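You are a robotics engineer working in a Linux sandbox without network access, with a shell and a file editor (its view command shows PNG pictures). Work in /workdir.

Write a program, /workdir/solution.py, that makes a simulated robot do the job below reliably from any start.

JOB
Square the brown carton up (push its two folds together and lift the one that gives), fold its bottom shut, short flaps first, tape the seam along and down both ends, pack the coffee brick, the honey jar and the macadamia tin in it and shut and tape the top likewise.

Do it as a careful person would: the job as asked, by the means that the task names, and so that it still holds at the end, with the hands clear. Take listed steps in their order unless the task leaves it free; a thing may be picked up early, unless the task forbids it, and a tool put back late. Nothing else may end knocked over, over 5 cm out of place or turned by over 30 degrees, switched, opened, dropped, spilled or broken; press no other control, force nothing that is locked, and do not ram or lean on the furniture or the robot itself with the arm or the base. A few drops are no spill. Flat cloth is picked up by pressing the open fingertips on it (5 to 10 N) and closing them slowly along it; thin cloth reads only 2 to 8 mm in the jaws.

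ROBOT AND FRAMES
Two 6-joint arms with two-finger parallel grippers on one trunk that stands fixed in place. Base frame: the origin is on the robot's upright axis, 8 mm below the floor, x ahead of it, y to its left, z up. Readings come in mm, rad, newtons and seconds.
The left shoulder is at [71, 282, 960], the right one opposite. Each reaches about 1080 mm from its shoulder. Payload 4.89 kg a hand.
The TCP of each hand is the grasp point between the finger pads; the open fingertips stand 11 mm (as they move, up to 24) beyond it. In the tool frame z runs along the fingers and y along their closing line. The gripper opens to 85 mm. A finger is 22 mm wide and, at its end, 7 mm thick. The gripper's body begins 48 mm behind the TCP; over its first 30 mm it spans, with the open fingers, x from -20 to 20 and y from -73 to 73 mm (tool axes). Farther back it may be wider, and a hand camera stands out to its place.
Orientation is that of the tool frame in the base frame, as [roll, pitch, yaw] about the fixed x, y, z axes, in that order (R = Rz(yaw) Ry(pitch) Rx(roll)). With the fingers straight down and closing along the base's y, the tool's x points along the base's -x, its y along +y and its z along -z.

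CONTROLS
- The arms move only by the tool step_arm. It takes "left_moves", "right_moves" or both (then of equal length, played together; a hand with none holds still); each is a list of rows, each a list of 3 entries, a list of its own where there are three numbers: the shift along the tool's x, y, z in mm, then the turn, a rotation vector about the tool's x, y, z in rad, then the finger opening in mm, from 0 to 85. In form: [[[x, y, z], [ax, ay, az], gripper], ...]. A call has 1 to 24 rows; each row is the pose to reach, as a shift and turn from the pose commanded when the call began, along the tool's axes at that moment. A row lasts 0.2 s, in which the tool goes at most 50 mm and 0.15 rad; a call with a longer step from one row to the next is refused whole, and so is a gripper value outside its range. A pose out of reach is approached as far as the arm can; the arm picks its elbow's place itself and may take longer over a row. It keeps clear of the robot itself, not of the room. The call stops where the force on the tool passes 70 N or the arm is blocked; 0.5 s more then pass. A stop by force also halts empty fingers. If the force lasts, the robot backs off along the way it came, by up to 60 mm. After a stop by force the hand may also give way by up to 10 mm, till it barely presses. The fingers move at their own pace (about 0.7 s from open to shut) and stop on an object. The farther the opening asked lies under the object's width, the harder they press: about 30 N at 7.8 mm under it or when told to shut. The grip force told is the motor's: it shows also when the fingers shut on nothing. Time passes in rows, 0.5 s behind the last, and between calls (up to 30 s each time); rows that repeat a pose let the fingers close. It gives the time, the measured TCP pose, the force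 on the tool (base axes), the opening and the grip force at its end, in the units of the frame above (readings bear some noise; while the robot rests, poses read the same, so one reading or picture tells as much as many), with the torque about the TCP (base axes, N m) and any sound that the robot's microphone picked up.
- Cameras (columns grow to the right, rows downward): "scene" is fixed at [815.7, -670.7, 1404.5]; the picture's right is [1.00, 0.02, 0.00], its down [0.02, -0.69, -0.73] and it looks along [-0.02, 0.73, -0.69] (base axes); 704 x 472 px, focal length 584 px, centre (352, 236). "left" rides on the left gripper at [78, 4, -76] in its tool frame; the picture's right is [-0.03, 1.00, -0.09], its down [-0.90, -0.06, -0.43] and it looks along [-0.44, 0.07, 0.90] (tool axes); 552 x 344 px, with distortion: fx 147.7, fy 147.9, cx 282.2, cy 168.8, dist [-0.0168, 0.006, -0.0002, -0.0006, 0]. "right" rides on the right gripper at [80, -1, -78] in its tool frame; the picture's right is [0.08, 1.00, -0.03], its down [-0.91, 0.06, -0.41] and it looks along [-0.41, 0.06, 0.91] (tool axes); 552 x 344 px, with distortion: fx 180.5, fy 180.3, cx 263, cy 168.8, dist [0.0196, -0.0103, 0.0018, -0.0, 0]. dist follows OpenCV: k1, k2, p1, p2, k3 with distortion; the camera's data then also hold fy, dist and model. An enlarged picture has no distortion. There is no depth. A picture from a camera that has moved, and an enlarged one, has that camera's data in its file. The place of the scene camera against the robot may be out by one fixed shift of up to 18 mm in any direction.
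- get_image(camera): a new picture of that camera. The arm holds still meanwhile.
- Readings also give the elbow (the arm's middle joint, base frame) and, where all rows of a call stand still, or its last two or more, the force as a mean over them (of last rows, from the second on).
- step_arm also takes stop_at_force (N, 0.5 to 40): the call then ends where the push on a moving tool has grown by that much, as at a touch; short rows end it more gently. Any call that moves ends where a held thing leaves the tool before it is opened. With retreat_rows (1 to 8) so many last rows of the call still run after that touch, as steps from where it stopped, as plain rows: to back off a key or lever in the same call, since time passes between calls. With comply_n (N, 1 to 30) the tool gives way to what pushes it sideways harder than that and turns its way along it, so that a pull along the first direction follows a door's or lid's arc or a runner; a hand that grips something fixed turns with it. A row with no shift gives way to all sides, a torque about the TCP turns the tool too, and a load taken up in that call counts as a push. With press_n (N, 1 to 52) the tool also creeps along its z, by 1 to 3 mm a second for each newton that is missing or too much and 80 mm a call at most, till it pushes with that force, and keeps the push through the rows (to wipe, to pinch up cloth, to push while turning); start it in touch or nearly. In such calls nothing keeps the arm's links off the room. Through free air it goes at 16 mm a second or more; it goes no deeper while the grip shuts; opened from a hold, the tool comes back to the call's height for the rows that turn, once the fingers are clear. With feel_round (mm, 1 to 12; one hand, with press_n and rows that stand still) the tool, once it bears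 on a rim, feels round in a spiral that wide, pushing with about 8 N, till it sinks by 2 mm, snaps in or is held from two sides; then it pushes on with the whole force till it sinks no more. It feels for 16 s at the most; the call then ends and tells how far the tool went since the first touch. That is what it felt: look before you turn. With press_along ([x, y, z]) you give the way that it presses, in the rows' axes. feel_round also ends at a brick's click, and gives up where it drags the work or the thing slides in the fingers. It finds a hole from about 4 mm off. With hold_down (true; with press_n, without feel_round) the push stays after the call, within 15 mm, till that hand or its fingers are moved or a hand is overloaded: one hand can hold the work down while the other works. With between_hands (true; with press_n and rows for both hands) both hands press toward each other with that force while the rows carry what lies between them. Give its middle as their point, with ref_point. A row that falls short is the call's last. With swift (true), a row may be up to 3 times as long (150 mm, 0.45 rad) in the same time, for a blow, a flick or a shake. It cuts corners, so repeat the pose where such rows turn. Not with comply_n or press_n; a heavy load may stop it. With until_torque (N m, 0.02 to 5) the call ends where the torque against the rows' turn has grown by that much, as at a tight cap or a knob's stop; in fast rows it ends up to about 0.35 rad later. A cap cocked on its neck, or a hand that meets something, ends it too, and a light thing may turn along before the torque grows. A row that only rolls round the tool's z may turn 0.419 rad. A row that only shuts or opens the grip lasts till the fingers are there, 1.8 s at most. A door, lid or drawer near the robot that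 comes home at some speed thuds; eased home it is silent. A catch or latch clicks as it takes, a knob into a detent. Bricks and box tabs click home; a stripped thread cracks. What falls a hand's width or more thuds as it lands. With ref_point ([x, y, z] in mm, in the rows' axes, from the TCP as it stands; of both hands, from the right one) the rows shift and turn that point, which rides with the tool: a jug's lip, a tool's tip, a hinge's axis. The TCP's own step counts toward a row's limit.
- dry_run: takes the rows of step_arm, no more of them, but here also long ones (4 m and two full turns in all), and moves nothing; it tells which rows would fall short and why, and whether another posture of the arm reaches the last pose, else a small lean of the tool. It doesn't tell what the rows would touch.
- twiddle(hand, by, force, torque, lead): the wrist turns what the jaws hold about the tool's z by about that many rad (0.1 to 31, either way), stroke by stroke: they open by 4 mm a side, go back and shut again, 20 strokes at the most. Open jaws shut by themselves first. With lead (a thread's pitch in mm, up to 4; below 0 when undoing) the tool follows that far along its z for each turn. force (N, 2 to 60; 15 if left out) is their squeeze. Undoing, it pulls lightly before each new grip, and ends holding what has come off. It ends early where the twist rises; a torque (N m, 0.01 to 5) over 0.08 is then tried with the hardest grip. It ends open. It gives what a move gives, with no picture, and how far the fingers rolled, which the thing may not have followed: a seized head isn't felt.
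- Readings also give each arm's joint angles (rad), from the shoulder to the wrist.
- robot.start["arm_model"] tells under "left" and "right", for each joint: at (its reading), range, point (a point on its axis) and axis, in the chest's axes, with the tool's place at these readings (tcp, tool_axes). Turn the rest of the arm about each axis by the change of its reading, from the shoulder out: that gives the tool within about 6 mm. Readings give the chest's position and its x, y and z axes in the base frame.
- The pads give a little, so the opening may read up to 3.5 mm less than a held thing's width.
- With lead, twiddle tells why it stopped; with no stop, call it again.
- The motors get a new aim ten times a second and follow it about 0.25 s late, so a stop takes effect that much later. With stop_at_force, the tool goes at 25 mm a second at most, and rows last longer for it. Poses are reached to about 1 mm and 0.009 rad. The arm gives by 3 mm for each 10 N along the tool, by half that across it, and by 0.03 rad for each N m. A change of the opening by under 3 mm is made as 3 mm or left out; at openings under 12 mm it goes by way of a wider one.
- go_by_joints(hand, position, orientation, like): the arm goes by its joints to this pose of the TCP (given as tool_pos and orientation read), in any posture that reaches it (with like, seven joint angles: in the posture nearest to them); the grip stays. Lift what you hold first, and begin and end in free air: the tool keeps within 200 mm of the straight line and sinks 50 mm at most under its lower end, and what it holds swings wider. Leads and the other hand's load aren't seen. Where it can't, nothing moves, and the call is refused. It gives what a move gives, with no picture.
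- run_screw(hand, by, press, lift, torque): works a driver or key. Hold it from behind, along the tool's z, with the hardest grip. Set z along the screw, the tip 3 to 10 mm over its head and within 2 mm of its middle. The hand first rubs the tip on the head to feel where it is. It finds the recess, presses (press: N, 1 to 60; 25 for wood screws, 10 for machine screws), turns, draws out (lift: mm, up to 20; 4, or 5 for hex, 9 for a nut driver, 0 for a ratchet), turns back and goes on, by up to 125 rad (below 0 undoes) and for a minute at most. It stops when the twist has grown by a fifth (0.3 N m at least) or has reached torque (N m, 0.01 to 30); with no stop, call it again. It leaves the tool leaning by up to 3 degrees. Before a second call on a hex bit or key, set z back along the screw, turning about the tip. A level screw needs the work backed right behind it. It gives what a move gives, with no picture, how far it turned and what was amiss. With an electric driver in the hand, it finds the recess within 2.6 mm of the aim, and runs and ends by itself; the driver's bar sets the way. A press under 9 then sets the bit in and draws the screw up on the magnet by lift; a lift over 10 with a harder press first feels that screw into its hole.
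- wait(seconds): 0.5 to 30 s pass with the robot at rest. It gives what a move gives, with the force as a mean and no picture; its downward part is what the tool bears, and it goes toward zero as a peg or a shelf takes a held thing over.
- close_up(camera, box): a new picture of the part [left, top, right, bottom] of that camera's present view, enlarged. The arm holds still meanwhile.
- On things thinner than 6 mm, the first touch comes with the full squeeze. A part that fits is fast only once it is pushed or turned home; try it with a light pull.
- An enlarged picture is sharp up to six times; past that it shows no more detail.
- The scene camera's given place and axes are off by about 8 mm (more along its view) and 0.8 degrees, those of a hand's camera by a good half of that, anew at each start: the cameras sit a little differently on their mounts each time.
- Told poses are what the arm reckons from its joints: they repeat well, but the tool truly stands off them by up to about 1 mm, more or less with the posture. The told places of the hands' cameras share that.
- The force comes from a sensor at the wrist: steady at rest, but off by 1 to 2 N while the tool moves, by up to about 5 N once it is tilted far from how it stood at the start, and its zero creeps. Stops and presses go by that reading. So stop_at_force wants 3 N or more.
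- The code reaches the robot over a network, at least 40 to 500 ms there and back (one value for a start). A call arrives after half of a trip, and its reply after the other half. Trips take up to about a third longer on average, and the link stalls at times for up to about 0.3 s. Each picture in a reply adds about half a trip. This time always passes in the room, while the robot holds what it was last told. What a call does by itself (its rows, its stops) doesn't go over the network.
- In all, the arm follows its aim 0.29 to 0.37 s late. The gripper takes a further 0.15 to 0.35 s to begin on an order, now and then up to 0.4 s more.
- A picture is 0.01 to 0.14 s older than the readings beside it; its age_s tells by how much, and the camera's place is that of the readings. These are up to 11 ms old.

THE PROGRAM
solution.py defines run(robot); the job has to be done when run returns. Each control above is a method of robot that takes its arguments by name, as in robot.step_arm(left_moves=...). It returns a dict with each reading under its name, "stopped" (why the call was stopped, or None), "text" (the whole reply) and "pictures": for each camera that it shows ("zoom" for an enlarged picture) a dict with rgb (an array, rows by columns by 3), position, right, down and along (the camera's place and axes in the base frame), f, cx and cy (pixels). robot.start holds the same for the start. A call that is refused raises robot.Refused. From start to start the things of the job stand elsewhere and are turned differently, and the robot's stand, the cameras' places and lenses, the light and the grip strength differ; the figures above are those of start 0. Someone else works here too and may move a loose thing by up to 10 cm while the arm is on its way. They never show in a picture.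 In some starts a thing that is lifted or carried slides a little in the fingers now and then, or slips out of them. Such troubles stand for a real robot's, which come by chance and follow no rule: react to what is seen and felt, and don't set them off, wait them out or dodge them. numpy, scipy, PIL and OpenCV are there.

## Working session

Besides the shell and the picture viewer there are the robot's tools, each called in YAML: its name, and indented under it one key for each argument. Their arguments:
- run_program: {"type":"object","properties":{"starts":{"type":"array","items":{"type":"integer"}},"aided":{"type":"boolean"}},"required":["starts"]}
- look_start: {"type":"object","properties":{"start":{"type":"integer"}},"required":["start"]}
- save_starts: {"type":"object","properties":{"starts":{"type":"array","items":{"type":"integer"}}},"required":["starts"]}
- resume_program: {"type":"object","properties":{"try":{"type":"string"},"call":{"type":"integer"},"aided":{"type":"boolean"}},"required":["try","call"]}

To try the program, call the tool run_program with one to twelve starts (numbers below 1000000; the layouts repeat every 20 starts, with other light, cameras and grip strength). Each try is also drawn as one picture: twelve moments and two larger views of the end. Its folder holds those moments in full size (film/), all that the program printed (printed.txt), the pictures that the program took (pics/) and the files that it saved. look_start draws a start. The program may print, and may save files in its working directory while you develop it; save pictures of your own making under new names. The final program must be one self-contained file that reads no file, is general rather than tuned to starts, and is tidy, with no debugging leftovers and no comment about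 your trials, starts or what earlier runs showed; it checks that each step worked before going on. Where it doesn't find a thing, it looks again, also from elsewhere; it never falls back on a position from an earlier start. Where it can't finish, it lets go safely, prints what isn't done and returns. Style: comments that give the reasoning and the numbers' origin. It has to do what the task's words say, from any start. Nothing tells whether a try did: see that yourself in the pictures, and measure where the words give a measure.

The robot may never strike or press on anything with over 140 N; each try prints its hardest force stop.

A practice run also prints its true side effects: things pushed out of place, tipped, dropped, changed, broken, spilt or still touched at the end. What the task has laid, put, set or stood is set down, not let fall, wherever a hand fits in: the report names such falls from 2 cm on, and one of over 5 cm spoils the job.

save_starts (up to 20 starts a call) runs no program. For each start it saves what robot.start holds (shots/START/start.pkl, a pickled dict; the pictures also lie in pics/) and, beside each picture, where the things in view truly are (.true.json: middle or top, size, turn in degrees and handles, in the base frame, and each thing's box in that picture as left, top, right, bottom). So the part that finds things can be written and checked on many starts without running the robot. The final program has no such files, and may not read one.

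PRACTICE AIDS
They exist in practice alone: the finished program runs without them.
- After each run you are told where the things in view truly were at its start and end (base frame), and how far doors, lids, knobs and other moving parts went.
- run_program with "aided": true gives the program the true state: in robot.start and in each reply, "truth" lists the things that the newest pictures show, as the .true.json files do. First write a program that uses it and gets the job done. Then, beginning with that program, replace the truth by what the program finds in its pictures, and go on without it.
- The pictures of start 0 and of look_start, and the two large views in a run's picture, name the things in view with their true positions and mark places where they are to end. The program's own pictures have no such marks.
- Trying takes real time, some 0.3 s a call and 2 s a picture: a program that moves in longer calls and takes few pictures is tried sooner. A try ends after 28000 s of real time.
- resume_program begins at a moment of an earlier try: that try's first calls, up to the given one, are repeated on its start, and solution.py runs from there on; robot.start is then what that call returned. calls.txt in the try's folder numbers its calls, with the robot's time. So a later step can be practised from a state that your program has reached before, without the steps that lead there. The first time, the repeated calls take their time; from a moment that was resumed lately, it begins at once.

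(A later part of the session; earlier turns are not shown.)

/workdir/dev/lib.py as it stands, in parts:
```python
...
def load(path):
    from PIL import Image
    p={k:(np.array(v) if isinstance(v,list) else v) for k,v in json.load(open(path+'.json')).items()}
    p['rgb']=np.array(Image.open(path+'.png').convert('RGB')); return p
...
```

View /workdir/view/a.png

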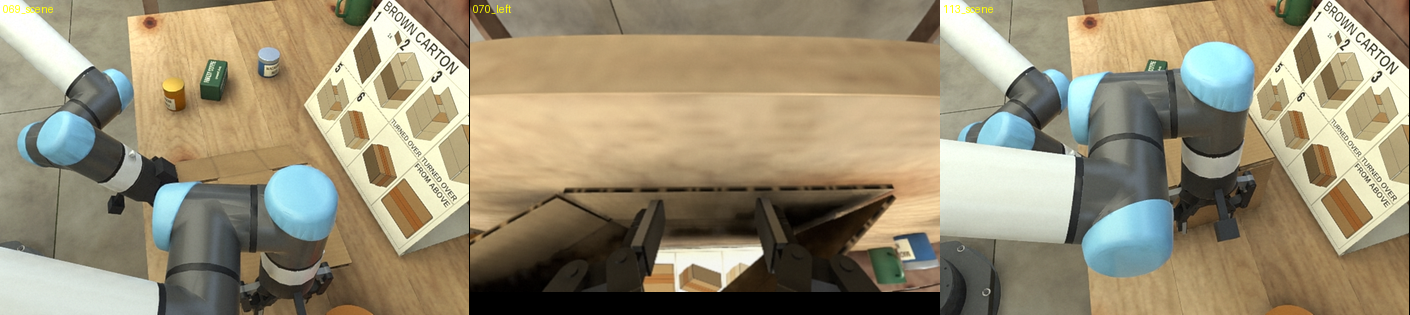

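```bash
cd /workdir && ls && cat dev/lib.py && cat solution.py && cat dev/mont.py
```

```text
dev
pics
runs
shots
solution.py
start0
view
import numpy as np, cv2, json, pickle, os
from scipy.spatial.transform import Rotation as Rot
np.set_printoptions(precision=1, suppress=True, linewidth=160)
X,Y,Z=np.eye(3)
def V(*a): return np.array(a,float)
def unit(v): v=np.asarray(v,float); return v/np.linalg.norm(v)
def rot(axis,deg): return Rot.from_rotvec(unit(axis)*np.radians(deg)).as_matrix()
def rv(R): return Rot.from_matrix(R).as_rotvec()
def frame(z,y):
    z=unit(z); y=unit(np.asarray(y,float)-z*np.dot(y,z)); return np.column_stack([np.cross(y,z),y,z])
DOWN=frame(-Z,Y)
class Kin:
    def __init__(s,m,chest):
        i=[0,1,3,4,5,6]
        s.q0=np.array(m['at'])[i]; s.lim=np.array(m['range'])[i]
        s.pt=np.array(m['point'])[i]+chest; s.ax=np.array([unit(a) for a in np.array(m['axis'])[i]])
        s.tcp=np.array(m['tcp'])+chest; s.R=Rot.from_matrix(np.array(m['tool_axes']).T).as_matrix()
    def fk(s,q):
        R=np.eye(3); t=np.zeros(3); P=[];A=[]
        Rs=Rot.from_rotvec(s.ax*(q-s.q0)[:,None]).as_matrix()
        for k in range(6):
            P.append(R@s.pt[k]+t); A.append(R@s.ax[k])
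            t=t+R@(s.pt[k]-Rs[k]@s.pt[k]); R=R@Rs[k]
        return R@s.tcp+t,R@s.R,np.array(P),np.array(A)
    def ik(s,p,R,q,n=60):
        q=np.array(q,float)
        for _ in range(n):
            p1,R1,P,A=s.fk(q)
            e=np.r_[(p-p1)/300,rv(R@R1.T)]
            if np.linalg.norm(e)<1e-4: break
            J=np.vstack([np.cross(A,p1-P).T/300,A.T])
            d=J.T@np.linalg.solve(J@J.T+1e-4*np.eye(6),e)
            q=np.clip(q+d*min(1,0.3/np.abs(d).max()),s.lim[:,0],s.lim[:,1])
        return q,np.linalg.norm(e)*300
class Bot:
    def __init__(s,robot):
        s.r=robot; s.last=robot.start; s.cmd={}; s.g={}; s.n=0; s.T={}
        for h in('left','right'): s.sync(h); s.g[h]=min(85,max(0,s.last[h+'_grip_width']))
        s.note(robot.start); s.verbose=True; s.watch=['brown carton']
    def note(s,r):
        s.last={**s.last,**r}
        for t in r.get('truth',[]) or []: s.T[t['name'].replace('brown carton ','')]=t
    def pose(s,h): return V(*s.last[h+'_tool_pos']),Rot.from_euler('xyz',s.last[h+'_orientation']).as_matrix()
    def force(s,h): return V(*s.last[h+'_wrist_force'])
    def sync(s,h): s.cmd[h]=s.pose(h)
    def call(s,name,**k):
        r=getattr(s.r,name)(**k); s.n+=1; s.note(r); return r
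    def dense(s,h,way,step,turn):
        p,R=s.cmd[h]; g=s.g[h]; out=[]
        for w in way:
            p1=p if w[0] is None else np.asarray(w[0],float); R1=R if len(w)<2 or w[1] is None else w[1]; g1=g if len(w)<3 or w[2] is None else w[2]
            out.append((p,R,p1,R1,g1,max(1,int(np.ceil(max(np.linalg.norm(p1-p)/step,np.linalg.norm(rv(R.T@R1))/turn)-1e-6)))))
            p,R,g=p1,R1,g1
        return out
    def go(s,left=None,right=None,step=40,turn=0.12,tag='',**opt):
        ways={h:s.dense(h,w,step,turn) for h,w in(('left',left),('right',right)) if w}
        m=max(len(w) for w in ways.values()); rows={h:[] for h in ways}
        for i in range(m):
            n=max(w[i][5] for w in ways.values() if i<len(w))
            for h,w in ways.items():
                if i>=len(w): rows[h]+=[rows[h][-1]]*n; continue
                p,R,p1,R1,g,_=w[i]; d=rv(R.T@R1)
                rows[h]+=[(p+(p1-p)*k/n,R@Rot.from_rotvec(d*k/n).as_matrix(),g) for k in range(1,n+1)]
        N=len(next(iter(rows.values())))
        for a in range(0,N,24):
            k=dict(opt)
            for h in rows:
                p,R=s.cmd[h]
                k[h+'_moves']=[[(R.T@(p1-p)).tolist(),rv(R.T@R1).tolist(),float(g)] for p1,R1,g in rows[h][a:a+24]]
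            r=s.call('step_arm',**k)
            for h in rows:
                p1,R1,g=rows[h][a:a+24][-1]; s.cmd[h]=(p1,R1); s.g[h]=g
            if s.verbose: s.show(tag,rows)
            if 'out of reach' in r['text']: raise RuntimeError(r['text'][-400:])
            if r['stopped'] or 'press_n' in opt:
                for h in rows: s.sync(h)
                if r['stopped']: return r
        return r
    def show(s,tag,hands):
        r=s.last; o=f"[{s.n}] t={r['time_s']} {tag}"
        for h in hands:
            p,R=s.pose(h); o+=f" |{h[0].upper()} p={p} e={p-s.cmd[h][0]} a={np.linalg.norm(rv(R.T@s.cmd[h][1])):.3f} F={s.force(h)} g={r[h+'_grip_width']}/{r[h+'_gripper_force']}"
        if r['stopped']: o+=' STOP '+str(r['stopped'])[:110]
        known=('time_s','left_','right_','chest','left joints','right joints','stops so far','stopped in')
        ex=[l for l in r['text'].split('\n') if l.strip() and not l.startswith(known) and not l.startswith('truth')]
        if ex: o+=' TXT '+' / '.join(ex)[:400]
        print(o)
    def pic(s,cam): r=s.call('get_image',camera=cam); print(f'[{s.n}] pic',cam); return r['pictures'][cam]
    def zoom(s,cam,box): r=s.call('close_up',camera=cam,box=[int(b) for b in box]); print(f'[{s.n}] zoom',cam,box); return r['pictures']['zoom']
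    def angles(s):
        print('   truth:',' '.join(sorted(f"{''.join(w[0] for w in t['name'].split()[2:4]).upper()}={t['now']:.1f}" if 'wall' in t['name'] else f"{''.join(w[0] for w in t['name'].split()[2:4])}={t['now']:.0f}" for t in s.last.get('truth',[]) if 'now' in t)),
              ' '.join(f"{t['name'].split()[-1]}@{[int(x) for x in t['centre']]}/{t['yaw']:.0f}/{t['tilt']}" for t in s.last.get('truth',[]) if t['name'] in s.watch))
    def mount(s,h,pic):
        p,R=s.pose(h); return R.T@(pic['position']-p), R.T@np.column_stack([pic['right'],pic['down'],pic['along']])
def project(pic,P):
    d=np.atleast_2d(P)-pic['position']; c=np.column_stack([d@pic['right'],d@pic['down'],d@pic['along']])
    x,y=c[:,0]/c[:,2],c[:,1]/c[:,2]
    if pic.get('dist') is not None:
        k1,k2,p1,p2,k3=pic['dist']; r2=x*x+y*y; f=1+k1*r2+k2*r2**2+k3*r2**3
        x,y=x*f+2*p1*x*y+p2*(r2+2*x*x),y*f+p1*(r2+2*y*y)+2*p2*x*y
    return np.column_stack([pic['cx']+pic['f']*x,pic['cy']+pic.get('fy',pic['f'])*y])
def ray(pic,uv):
    uv=np.atleast_2d(np.asarray(uv,float)); K=np.array([[pic['f'],0,pic['cx']],[0,pic.get('fy',pic['f']),pic['cy']],[0,0,1]])
    xy=cv2.undistortPoints(uv[:,None,:],K,np.array(pic['dist']) if pic.get('dist') is not None else None)[:,0]
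    return xy[:,:1]*np.array(pic['right'])+xy[:,1:]*np.array(pic['down'])+np.array(pic['along'])
def on_z(pic,uv,z):
    d=ray(pic,uv); c=np.array(pic['position']); return c+d*((z-c[2])/d[:,2:])
def load(path):
    from PIL import Image
    p={k:(np.array(v) if isinstance(v,list) else v) for k,v in json.load(open(path+'.json')).items()}
    p['rgb']=np.array(Image.open(path+'.png').convert('RGB')); return p
def ortho(pic,o,ex,ey,xr,yr,res=1.0):
    xs=np.arange(xr[0],xr[1],res); ys=np.arange(yr[1],yr[0],-res)
    P=o+xs[None,:,None]*ex+ys[:,None,None]*ey
    uv=project(pic,P.reshape(-1,3)).reshape(len(ys),len(xs),2).astype(np.float32)-0.5
    return cv2.remap(pic['rgb'],uv[...,0],uv[...,1],cv2.INTER_LINEAR)
import sys
def quiet(): sys.stdout=open('log.txt','w',buffering=1)
def kins(start): return {h:Kin(start['arm_model'][h],V(0,0,960)) for h in('left','right')}
def joints(b,h): return np.array(b.last[h+'_joint angles'])[[0,1,3,4,5,6]]
def look(b,K,h,pic0,mount,target,d,dirn,half,zmin=830):
    mp,mR=mount; best=None; q0=joints(b,h)
    for roll in range(-180,180,20):
        C=frame(dirn,X if abs(unit(dirn)[0])<0.9 else -Z); C=rot(dirn,roll)@C; R=C@mR.T; p=target-d*unit(dirn)-R@mp
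        if p[2]<zmin: continue
        q,e=K.ik(p,R,q0)
        if e<0.5 and q[2]>0.25 and 0.4<q[4]<2.7:
            c=np.abs(q-q0).sum()+abs(q[5])
            if best is None or c<best[0]: best=(c,p,R)
    if best is None: print('no view'); return
    b.sync(h); b.go(**{h:[(best[1],best[2])]})
    k=pic0['f']*half/d
    return b.zoom(h,[pic0['cx']-k*1.6,pic0['cy']-k,pic0['cx']+k*1.6,pic0['cy']+k])

NOM=V(0,0.3,1.4,1.7,1.571,0)
def solve(K,p,R,seed=None):
    best=None
    for s in ([seed] if seed is not None else [NOM+V(0,0,0,a,0,c) for a in(0,1.2) for c in(0,2,-2)]):
        q,e=K.ik(p,R,s,100)
        if e<0.3 and (best is None or abs(q[5])<abs(best[5])-0.01): best=q
    return best
def travel(b,K,h,p,R,g=None,seed=None,**k):
    q0=joints(b,h); q1=solve(K,p,R,seed)
    if q1 is None: raise RuntimeError('no ik %s'%p)
    p0,R0=b.cmd[h]; n=int(np.abs(q1-q0).max()/0.1)+2; way=[]; f0=K.fk(q0)[0]
    for t in np.linspace(0,1,n)[1:]:
        a,Ra,_,_=K.fk(q0+(q1-q0)*t); way.append((p0+(p-p0)*t,Ra,g))
    way[-1]=(p,R,g); print('travel',h,np.degrees(q1))
    return b.go(**{h:way},**k)
import sys; sys.path.insert(0,'/workdir/dev')
from lib import *
def run(robot):
    quiet()
    b=Bot(robot); u=rot(Z,-87)@X; v=np.cross(Z,u); b.g={'left':60,'right':60}; zt=732; b.verbose=False
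    K=kins(pickle.load(open('/workdir/shots/11/start.pkl','rb')))
    Rc=np.column_stack([v,-u,Z]); RL=rot(Z,-90)@Rc@DOWN; RR=rot(Z,90)@Rc@DOWN
    A=V(838,-115,zt)-105*u
    def th(): return [t['now'] for t in b.last['truth'] if t['name'].endswith(('left wall','right wall'))][0]
    def cen(): return [t for t in b.last['truth'] if t['name']=='brown carton'][0]
    def rep(s): print(s,'th',th(),'FL',b.force('left'),'FR',b.force('right'),cen()['centre'],cen()['yaw'],cen()['tilt'])
    def right(A,t):
        t=np.radians(t); s=150 if t<np.pi/2 else 138
        return A+(210+s*np.cos(t)+3*np.sin(t)+11)*u+(138*np.sin(t)+3+19)*Z,RR,60
    def left(A,lean):
        R=rot(v,-lean)@RL; return A-2*u+(2+22*np.sin(np.radians(lean)))*Z+R@V(11,0,-19),R,60
    print(left(A,25)[1])
    for t,s,l in((65,15,8),(75,40,18),(90,75,27)):
        b.go(left=[left(A+s*u,l)],right=[right(A+s*u,t)],step=10); rep(t)
    A=A+75*u
    for t in(75,60,50,40,30,20):
        b.go(right=[right(A,t)],step=10); rep(t)
    RP=rot(u,35)@Rc@DOWN; print(RP)
    A=V(*cen()['centre'][:2],zt)-105*u
    pin=A+115*u-113*v+RP@V(-11,0,-19)
    p,R=b.cmd['left']
    b.go(left=[(p-20*u+10*Z,),(p-40*u+180*Z,),(pin-60*v+200*Z,RP,60),(pin-50*v+8*Z,),(pin+8*Z,)])
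    b.go(left=[(pin-10*Z,)],step=3,stop_at_force=6); b.go(left=[(b.cmd['left'][0]-6*Z,)]); rep('pin'); b.pic('scene'); b.pic('left')
    t0=20
    for top in(105,120,135,150):
        for t in list(range(t0+15,top,15))+[top]:
            b.go(right=[right(A,(t0+t)/2),right(A,t)],step=15); rep(t); t0=t
        for t in range(top-15,30,-15):
            b.go(right=[right(A,(t0+t)/2),right(A,t)],step=15); rep(t); t0=t
            if th()>t+6: break
    b.pic('scene')
import sys,glob
from PIL import Image, ImageDraw
# usage: mont.py run cols width n1 n2 ...   (no numbers: all)
run=glob.glob(f'/workdir/runs/{int(sys.argv[1]):03d}_*')[0]; cols=int(sys.argv[2]); w=int(sys.argv[3])
fs=sorted(glob.glob(run+'/pics/*.png'))
if len(sys.argv)>4:
    sel=[]
    for a in sys.argv[4:]:
        if a=='film': sel+=sorted(glob.glob(run+'/film/*.png'))
        elif '-' in a:
            lo,hi=map(int,a.split('-')); sel+=[f for f in fs if lo<=int(f.split('/')[-1].split('_')[0])<=hi]
        else: sel+=[f for f in fs if int(f.split('/')[-1].split('_')[0])==int(a)]
    fs=sel
else: fs=[f for f in fs if not f.split('/')[-1].startswith('000')]
h=int(w*472/704); W=Image.new('RGB',(cols*w,h*((len(fs)+cols-1)//cols)))
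for i,f in enumerate(fs):
    im=Image.open(f).convert('RGB'); k=min(w/im.width,h/im.height); im=im.resize((int(im.width*k),int(im.height*k)),Image.LANCZOS)
    ImageDraw.Draw(im).text((3,3),f.split('/')[-1][:-4],fill=(255,255,0)); W.paste(im,((i%cols)*w,(i//cols)*h))
W.save('/workdir/view/a.png'); print(len(fs),W.size)
```

View /workdir/start0/pics/000_scene.png

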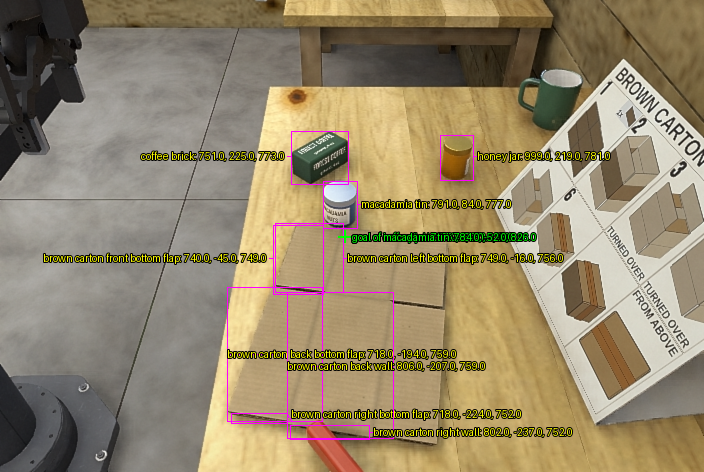

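```bash
cd /workdir && ls runs runs/016_start11 runs/016_start11/pics && tail -5 runs/016_start11/calls.txt && cat shots/11/pics/*scene*.true.json | python3 -c "
import json,sys
for t in json.load(sys.stdin): print(t)
" | cut -c1-400
```

```text
runs:
002_start1
003_start5
004_start16
005_start16
006_start13
007_start11
008_start11
009_start11
010_start11
011_start11
012_start11
013_start11
014_start11
015_start11
016_start11

runs/016_start11:
calls.txt
film
film.png
log.txt
pics
printed.txt
solution.py

runs/016_start11/pics:
069_scene.json
069_scene.png
070_left.json
070_left.png
113_scene.json
113_scene.png
85 128.9 s step_arm
86 130.5 s step_arm
87 132.2 s step_arm
88 133.8 s step_arm
89 134.0 s get_image
time_s
things
```

View /workdir/runs/016_start11/pics/113_scene.png

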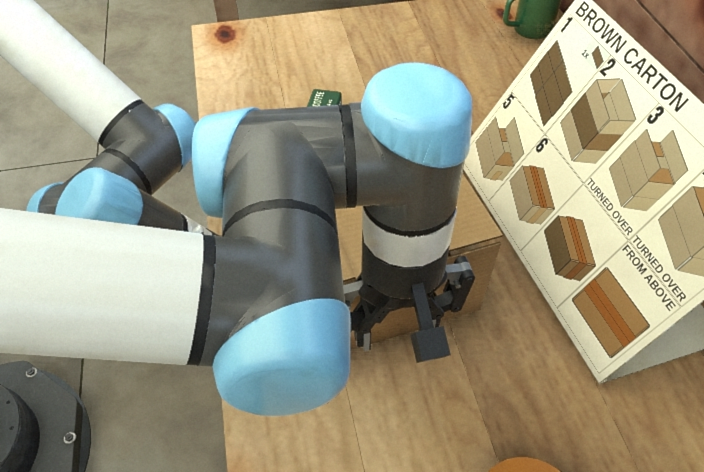

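```bash
cd /workdir && cat shots/11/pics/*scene*.true.json | python3 -c "
import json,sys
for t in json.load(sys.stdin)['things']: print(t)
" | cut -c1-400; cat runs/016_start11/log.txt | tail -60; head -30 runs/016_start11/calls.txt
```

```text
{'name': 'brown carton', 'centre': [839.0, -120.0, 734.0], 'size': [210.0, 101.0, 4.0], 'yaw': -87.0, 'tilt': 0, 'foot_top_z': [732.0, 736.0]}
{'name': 'coffee brick', 'centre': [837.0, 145.0, 757.0], 'size': [100.0, 50.0, 50.0], 'yaw': 69.0, 'tilt': 0, 'foot_top_z': [732.0, 782.0], 'box': [300, 89, 342, 152]}
{'name': 'brown carton inside', 'top': [794.0, -122.0, 811.0], 'size': [198.0, 138.0], 'yaw': -87.0}
{'name': 'honey jar', 'centre': [736.0, 98.0, 765.0], 'size': [51.0, 51.0, 66.0], 'yaw': -69.0, 'tilt': 0, 'foot_top_z': [732.0, 798.0], 'box': [244, 116, 280, 168]}
{'name': 'macadamia tin', 'centre': [984.0, 182.0, 761.0], 'size': [55.0, 55.0, 58.0], 'yaw': 29.0, 'tilt': 0, 'foot_top_z': [732.0, 790.0], 'box': [387, 71, 420, 117]}
{'name': 'brown carton back bottom flap', 'centre': [758.0, -274.0, 743.0], 'handles': [[730.0, -310.0, 743.0]], 'moves': 'turns', 'axis': [0.05, -1.0, 0.0], 'pivot': [796.0, -272.0, 743.0], 'now': 0.0, 'shut_open': [90.0, 0.0], 'box': [266, 281, 356, 435]}
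{'name': 'brown carton right bottom flap', 'centre': [764.0, -304.0, 737.0], 'handles': [[733.0, -282.0, 736.0]], 'moves': 'turns', 'axis': [-0.05, 1.0, -0.03], 'pivot': [802.0, -302.0, 737.0], 'now': -0.0, 'shut_open': [90.0, 0.0], 'box': [295, 421, 355, 436]}
{'name': 'brown carton back wall', 'centre': [847.0, -270.0, 743.0], 'moves': 'turns', 'axis': [-1.0, -0.05, 0.0], 'pivot': [852.0, -375.0, 741.0], 'now': 178.0, 'shut_open': [90.0, 0.0], 'box': [320, 265, 442, 424]}
{'name': 'brown carton front bottom flap', 'centre': [750.0, -125.0, 734.0], 'handles': [[719.0, -92.0, 734.0]], 'moves': 'turns', 'axis': [-0.05, 1.0, 0.0], 'pivot': [788.0, -123.0, 734.0], 'now': 0.0, 'shut_open': [90.0, 0.0], 'box': [253, 214, 321, 322]}
{'name': 'brown carton right wall', 'centre': [848.0, -300.0, 737.0], 'moves': 'turns', 'axis': [-1.0, -0.05, 0.0], 'pivot': [845.0, -225.0, 736.0], 'now': 2.0, 'shut_open': [90.0, 0.0], 'box': [359, 406, 438, 424]}
{'name': 'brown carton left bottom flap', 'centre': [753.0, -94.0, 740.0], 'handles': [[724.0, -120.0, 741.0]], 'moves': 'turns', 'axis': [0.05, -1.0, 0.03], 'pivot': [791.0, -92.0, 740.0], 'now': 0.0, 'shut_open': [90.0, 0.0], 'box': [255, 203, 323, 288]}
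{'name': 'brown carton left wall', 'centre': [837.0, -90.0, 740.0], 'moves': 'turns', 'axis': [-1.0, -0.05, 0.0], 'pivot': [841.0, -165.0, 741.0], 'now': 2.0, 'shut_open': [90.0, 0.0], 'box': [304, 192, 391, 278]}
{'name': 'brown carton right top flap', 'centre': [933.0, -295.0, 737.0], 'handles': [[963.0, -294.0, 737.0]], 'moves': 'turns', 'axis': [0.05, -1.0, 0.03], 'pivot': [895.0, -297.0, 737.0], 'now': -0.0, 'shut_open': [90.0, 0.0], 'box': [441, 390, 497, 403]}
{'name': 'brown carton back top flap', 'centre': [936.0, -265.0, 743.0], 'handles': [[965.0, -264.0, 743.0]], 'moves': 'turns', 'axis': [-0.05, 1.0, 0.0], 'pivot': [897.0, -267.0, 743.0], 'now': 0.0, 'shut_open': [90.0, 0.0], 'box': [394, 257, 501, 402]}
[[-0.   1.   0. ]
 [ 0.9  0.1 -0.4]
 [-0.4 -0.  -0.9]]
65 th 66.7 FL [ 0.4  3.8 -1.4] FR [ 0.3 -2.6  1.5] [838.0, -131.0, 736.0] -87.0 1
75 th 77.7 FL [-0.2  2.9 -1.4] FR [ 0.6 -1.8  0. ] [840.0, -155.0, 738.0] -87.0 2
90 th 93.4 FL [-0.3  1.8 -1.1] FR [ 0.2 -2.3 -0.4] [842.0, -190.0, 741.0] -87.0 3
75 th 77.7 FL [ 0.   1.4 -0.7] FR [ 0.  -0.7 -0.3] [842.0, -190.0, 741.0] -87.0 3
60 th 62.3 FL [-0.3  0.6 -0.7] FR [ 0.6 -0.1 -0.1] [841.0, -189.0, 741.0] -87.0 2
50 th 52.8 FL [-0.3  0.7 -0.4] FR [ 0.3  0.1 -0.2] [842.0, -189.0, 739.0] -87.0 3
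40 th 42.7 FL [-0.1  0.6 -0.2] FR [ 0.5 -0.2 -0.1] [842.0, -189.0, 738.0] -87.0 2
30 th 34.5 FL [0.  0.6 0.1] FR [ 0.5 -0.1  0.9] [841.0, -189.0, 738.0] -87.0 2
20 th 34.5 FL [-0.3  0.8  0.1] FR [0.5 0.8 0.4] [841.0, -189.0, 738.0] -87.0 2
[[-0.8 -0.1  0.6]
 [-0.   1.   0. ]
 [-0.6 -0.  -0.8]]
pin th 33.8 FL [0.1 2.  9.2] FR [0.5 0.7 0.4] [846.0, -189.0, 734.0] -88.0 0
[14] pic scene
[15] pic left
35 th 36.6 FL [0.1 1.5 9. ] FR [-0.3 -0.5 -0.1] [846.0, -189.0, 734.0] -88.0 0
50 th 50.8 FL [0.2 2.2 9. ] FR [ 1.4 -2.8  0.7] [846.0, -189.0, 734.0] -88.0 0
65 th 63.3 FL [-1.6  3.6  9.5] FR [ 4.  -6.   1.2] [846.0, -186.0, 735.0] -87.0 1
80 th 79.1 FL [0.3 1.8 9.3] FR [ 1.  -1.7  0.5] [847.0, -185.0, 735.0] -87.0 1
95 th 93.7 FL [0.9 2.  9.4] FR [ 1.1 -1.8  1.2] [847.0, -185.0, 734.0] -87.0 0
105 th 104.1 FL [0.9 1.6 9.3] FR [ 1.5 -1.7  1.3] [847.0, -185.0, 734.0] -87.0 0
90 th 89.2 FL [0.5 2.3 9.6] FR [ 1.1 -0.3 -0.8] [847.0, -185.0, 734.0] -87.0 0
75 th 74.0 FL [0.6 2.2 9.5] FR [ 0.  -0.3  0.8] [847.0, -185.0, 734.0] -87.0 0
60 th 59.0 FL [0.5 2.7 9.7] FR [0.6 0.2 0. ] [847.0, -185.0, 734.0] -87.0 0
45 th 55.4 FL [0.9 2.2 9.4] FR [0.  0.  0.8] [847.0, -185.0, 734.0] -87.0 0
60 th 58.8 FL [0.9 1.9 9.2] FR [-0.2 -0.7  0. ] [847.0, -185.0, 734.0] -87.0 0
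75 th 73.9 FL [1.  1.9 9.3] FR [ 1.4 -0.8 -0.4] [847.0, -185.0, 734.0] -87.0 0
90 th 89.1 FL [0.7 1.9 9.3] FR [ 0.7 -1.5  0.3] [847.0, -185.0, 734.0] -87.0 0
105 th 104.0 FL [0.9 1.6 9.5] FR [ 2.  -2.6  1.6] [847.0, -185.0, 734.0] -87.0 0
120 th 119.5 FL [0.9 2.  9.3] FR [ 0.8 -1.7 -0.6] [847.0, -185.0, 734.0] -87.0 0
105 th 104.3 FL [0.7 2.5 9.5] FR [1.3 0.1 0.2] [847.0, -185.0, 734.0] -87.0 0
90 th 89.3 FL [0.7 2.3 9.8] FR [-0.2 -0.1 -0.1] [847.0, -185.0, 734.0] -87.0 0
75 th 74.2 FL [0.8 2.1 9.7] FR [ 1.3  0.8 -0.1] [847.0, -185.0, 734.0] -87.0 0
60 th 59.3 FL [0.7 1.9 9.6] FR [0.7 0.6 0.3] [847.0, -185.0, 734.0] -87.0 0
45 th 59.2 FL [0.5 2.4 9.5] FR [1.4 0.5 0.3] [847.0, -185.0, 734.0] -87.0 0
60 th 59.2 FL [0.7 1.8 9.3] FR [ 0.7  0.3 -0.2] [847.0, -185.0, 734.0] -87.0 0
75 th 73.9 FL [0.8 2.  9.4] FR [ 1.3 -1.1 -0.1] [847.0, -185.0, 734.0] -87.0 0
90 th 89.3 FL [0.8 1.6 9.5] FR [ 1.1 -0.7 -0.2] [847.0, -185.0, 734.0] -87.0 0
105 th 104.0 FL [0.5 2.  9.4] FR [ 1.5 -1.4  0.5] [847.0, -185.0, 734.0] -87.0 0
120 th 119.7 FL [0.8 2.  9.5] FR [ 0.5 -1.3 -0.7] [847.0, -185.0, 734.0] -87.0 0
135 th 135.0 FL [0.7 2.6 9.5] FR [ 0.1 -0.9  1.8] [847.0, -185.0, 734.0] -87.0 0
120 th 126.8 FL [0.2 2.6 9.3] FR [0.4 0.2 0.1] [847.0, -185.0, 734.0] -87.0 0
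135 th 135.0 FL [0.7 2.4 9.2] FR [ 1.  -1.7  0.6] [847.0, -185.0, 734.0] -87.0 0
150 th 135.0 FL [3.  4.8 7.9] FR [ -0.3 -16.3  28.4] [852.0, -163.0, 734.0] -81.0 0
135 th 132.2 FL [0.6 2.5 1.5] FR [ 1.4 -0.1  0.6] [852.0, -163.0, 734.0] -81.0 0
120 th 113.0 FL [0.9 2.3 1.3] FR [0.1 0.1 0. ] [852.0, -163.0, 734.0] -81.0 0
105 th 97.5 FL [0.6 1.8 1.7] FR [ 0.6  0.2 -0.4] [852.0, -163.0, 734.0] -81.0 0
90 th 87.9 FL [0.4 1.7 1.7] FR [1.6 0.7 0.1] [852.0, -163.0, 734.0] -81.0 0
75 th 87.9 FL [0.5 1.8 1.4] FR [ 1.  -0.2  0.1] [852.0, -163.0, 734.0] -81.0 0
[50] pic scene
1 4.2 s step_arm
2 5.8 s step_arm
3 7.6 s step_arm
4 9.2 s step_arm
5 11.1 s step_arm
6 13.4 s step_arm
7 16.4 s step_arm
8 18.0 s step_arm
9 20.4 s step_arm
10 21.5 s step_arm
11 21.6 s get_image
12 24.8 s step_arm
13 25.9 s step_arm
14 26.9 s step_arm
15 27.9 s step_arm
16 29.0 s step_arm
17 30.0 s step_arm
18 31.1 s step_arm
19 32.1 s step_arm
20 33.2 s step_arm
21 33.3 s get_image
22 34.5 s step_arm
23 35.5 s step_arm
24 36.5 s step_arm
25 37.6 s step_arm
26 38.6 s step_arm
27 39.7 s step_arm
28 40.7 s step_arm
29 41.8 s step_arm
30 42.8 s step_arm
```

```bash
cd /workdir && for r in runs/0*; do echo $r: $(ls $r/pics | grep png | tr '\n' ' '); done; ls view
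```

```text
runs/002_start1: 000_left.png 000_right.png 000_scene.png 001_zoom.png 002_zoom.png 003_zoom.png 004_zoom.png 005_zoom.png
runs/003_start5: 000_left.png 000_right.png 000_scene.png 003_zoom.png 006_zoom.png 008_zoom.png 011_zoom.png 013_zoom.png 016_zoom.png 018_zoom.png
runs/004_start16: 000_left.png 000_right.png 000_scene.png 002_zoom.png
runs/005_start16: 000_left.png 000_right.png 000_scene.png 002_zoom.png 005_zoom.png 007_zoom.png 011_zoom.png 014_zoom.png 016_zoom.png 019_zoom.png
runs/006_start13: 000_left.png 000_right.png 000_scene.png 002_scene.png 011_scene.png 013_scene.png
runs/007_start11: 000_left.png 000_right.png 000_scene.png 015_scene.png 027_scene.png
runs/008_start11: 028_scene.png 044_scene.png
runs/009_start11: 029_scene.png
runs/010_start11: 046_scene.png
runs/011_start11: 000_left.png 000_right.png 000_scene.png 004_right.png 007_right.png 016_right.png 017_scene.png 019_right.png 027_right.png 028_scene.png 030_right.png 031_scene.png
runs/012_start11: 000_left.png 000_right.png 000_scene.png 007_right.png 010_right.png 021_right.png 022_scene.png 024_right.png 032_right.png 033_scene.png 035_right.png 036_scene.png
runs/013_start11: 000_left.png 000_right.png 000_scene.png 005_right.png 009_right.png 016_right.png 019_left.png 020_zoom.png
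runs/014_start11: 021_zoom.png 033_right.png 042_right.png 043_zoom.png 045_right.png 046_zoom.png 048_left.png
runs/015_start11: 022_zoom.png 037_left.png 046_left.png
runs/016_start11: 069_scene.png 070_left.png 113_scene.png
a.png
m0.png
m12.png
m16.png
m4.png
m8.png
```

```bash
cd /workdir && python3 dev/mont.py 5 3 560 && cp view/a.png view/b.png && python3 dev/mont.py 14 3 560
```

```text
7 (1680, 1125)
7 (1680, 1125)
```

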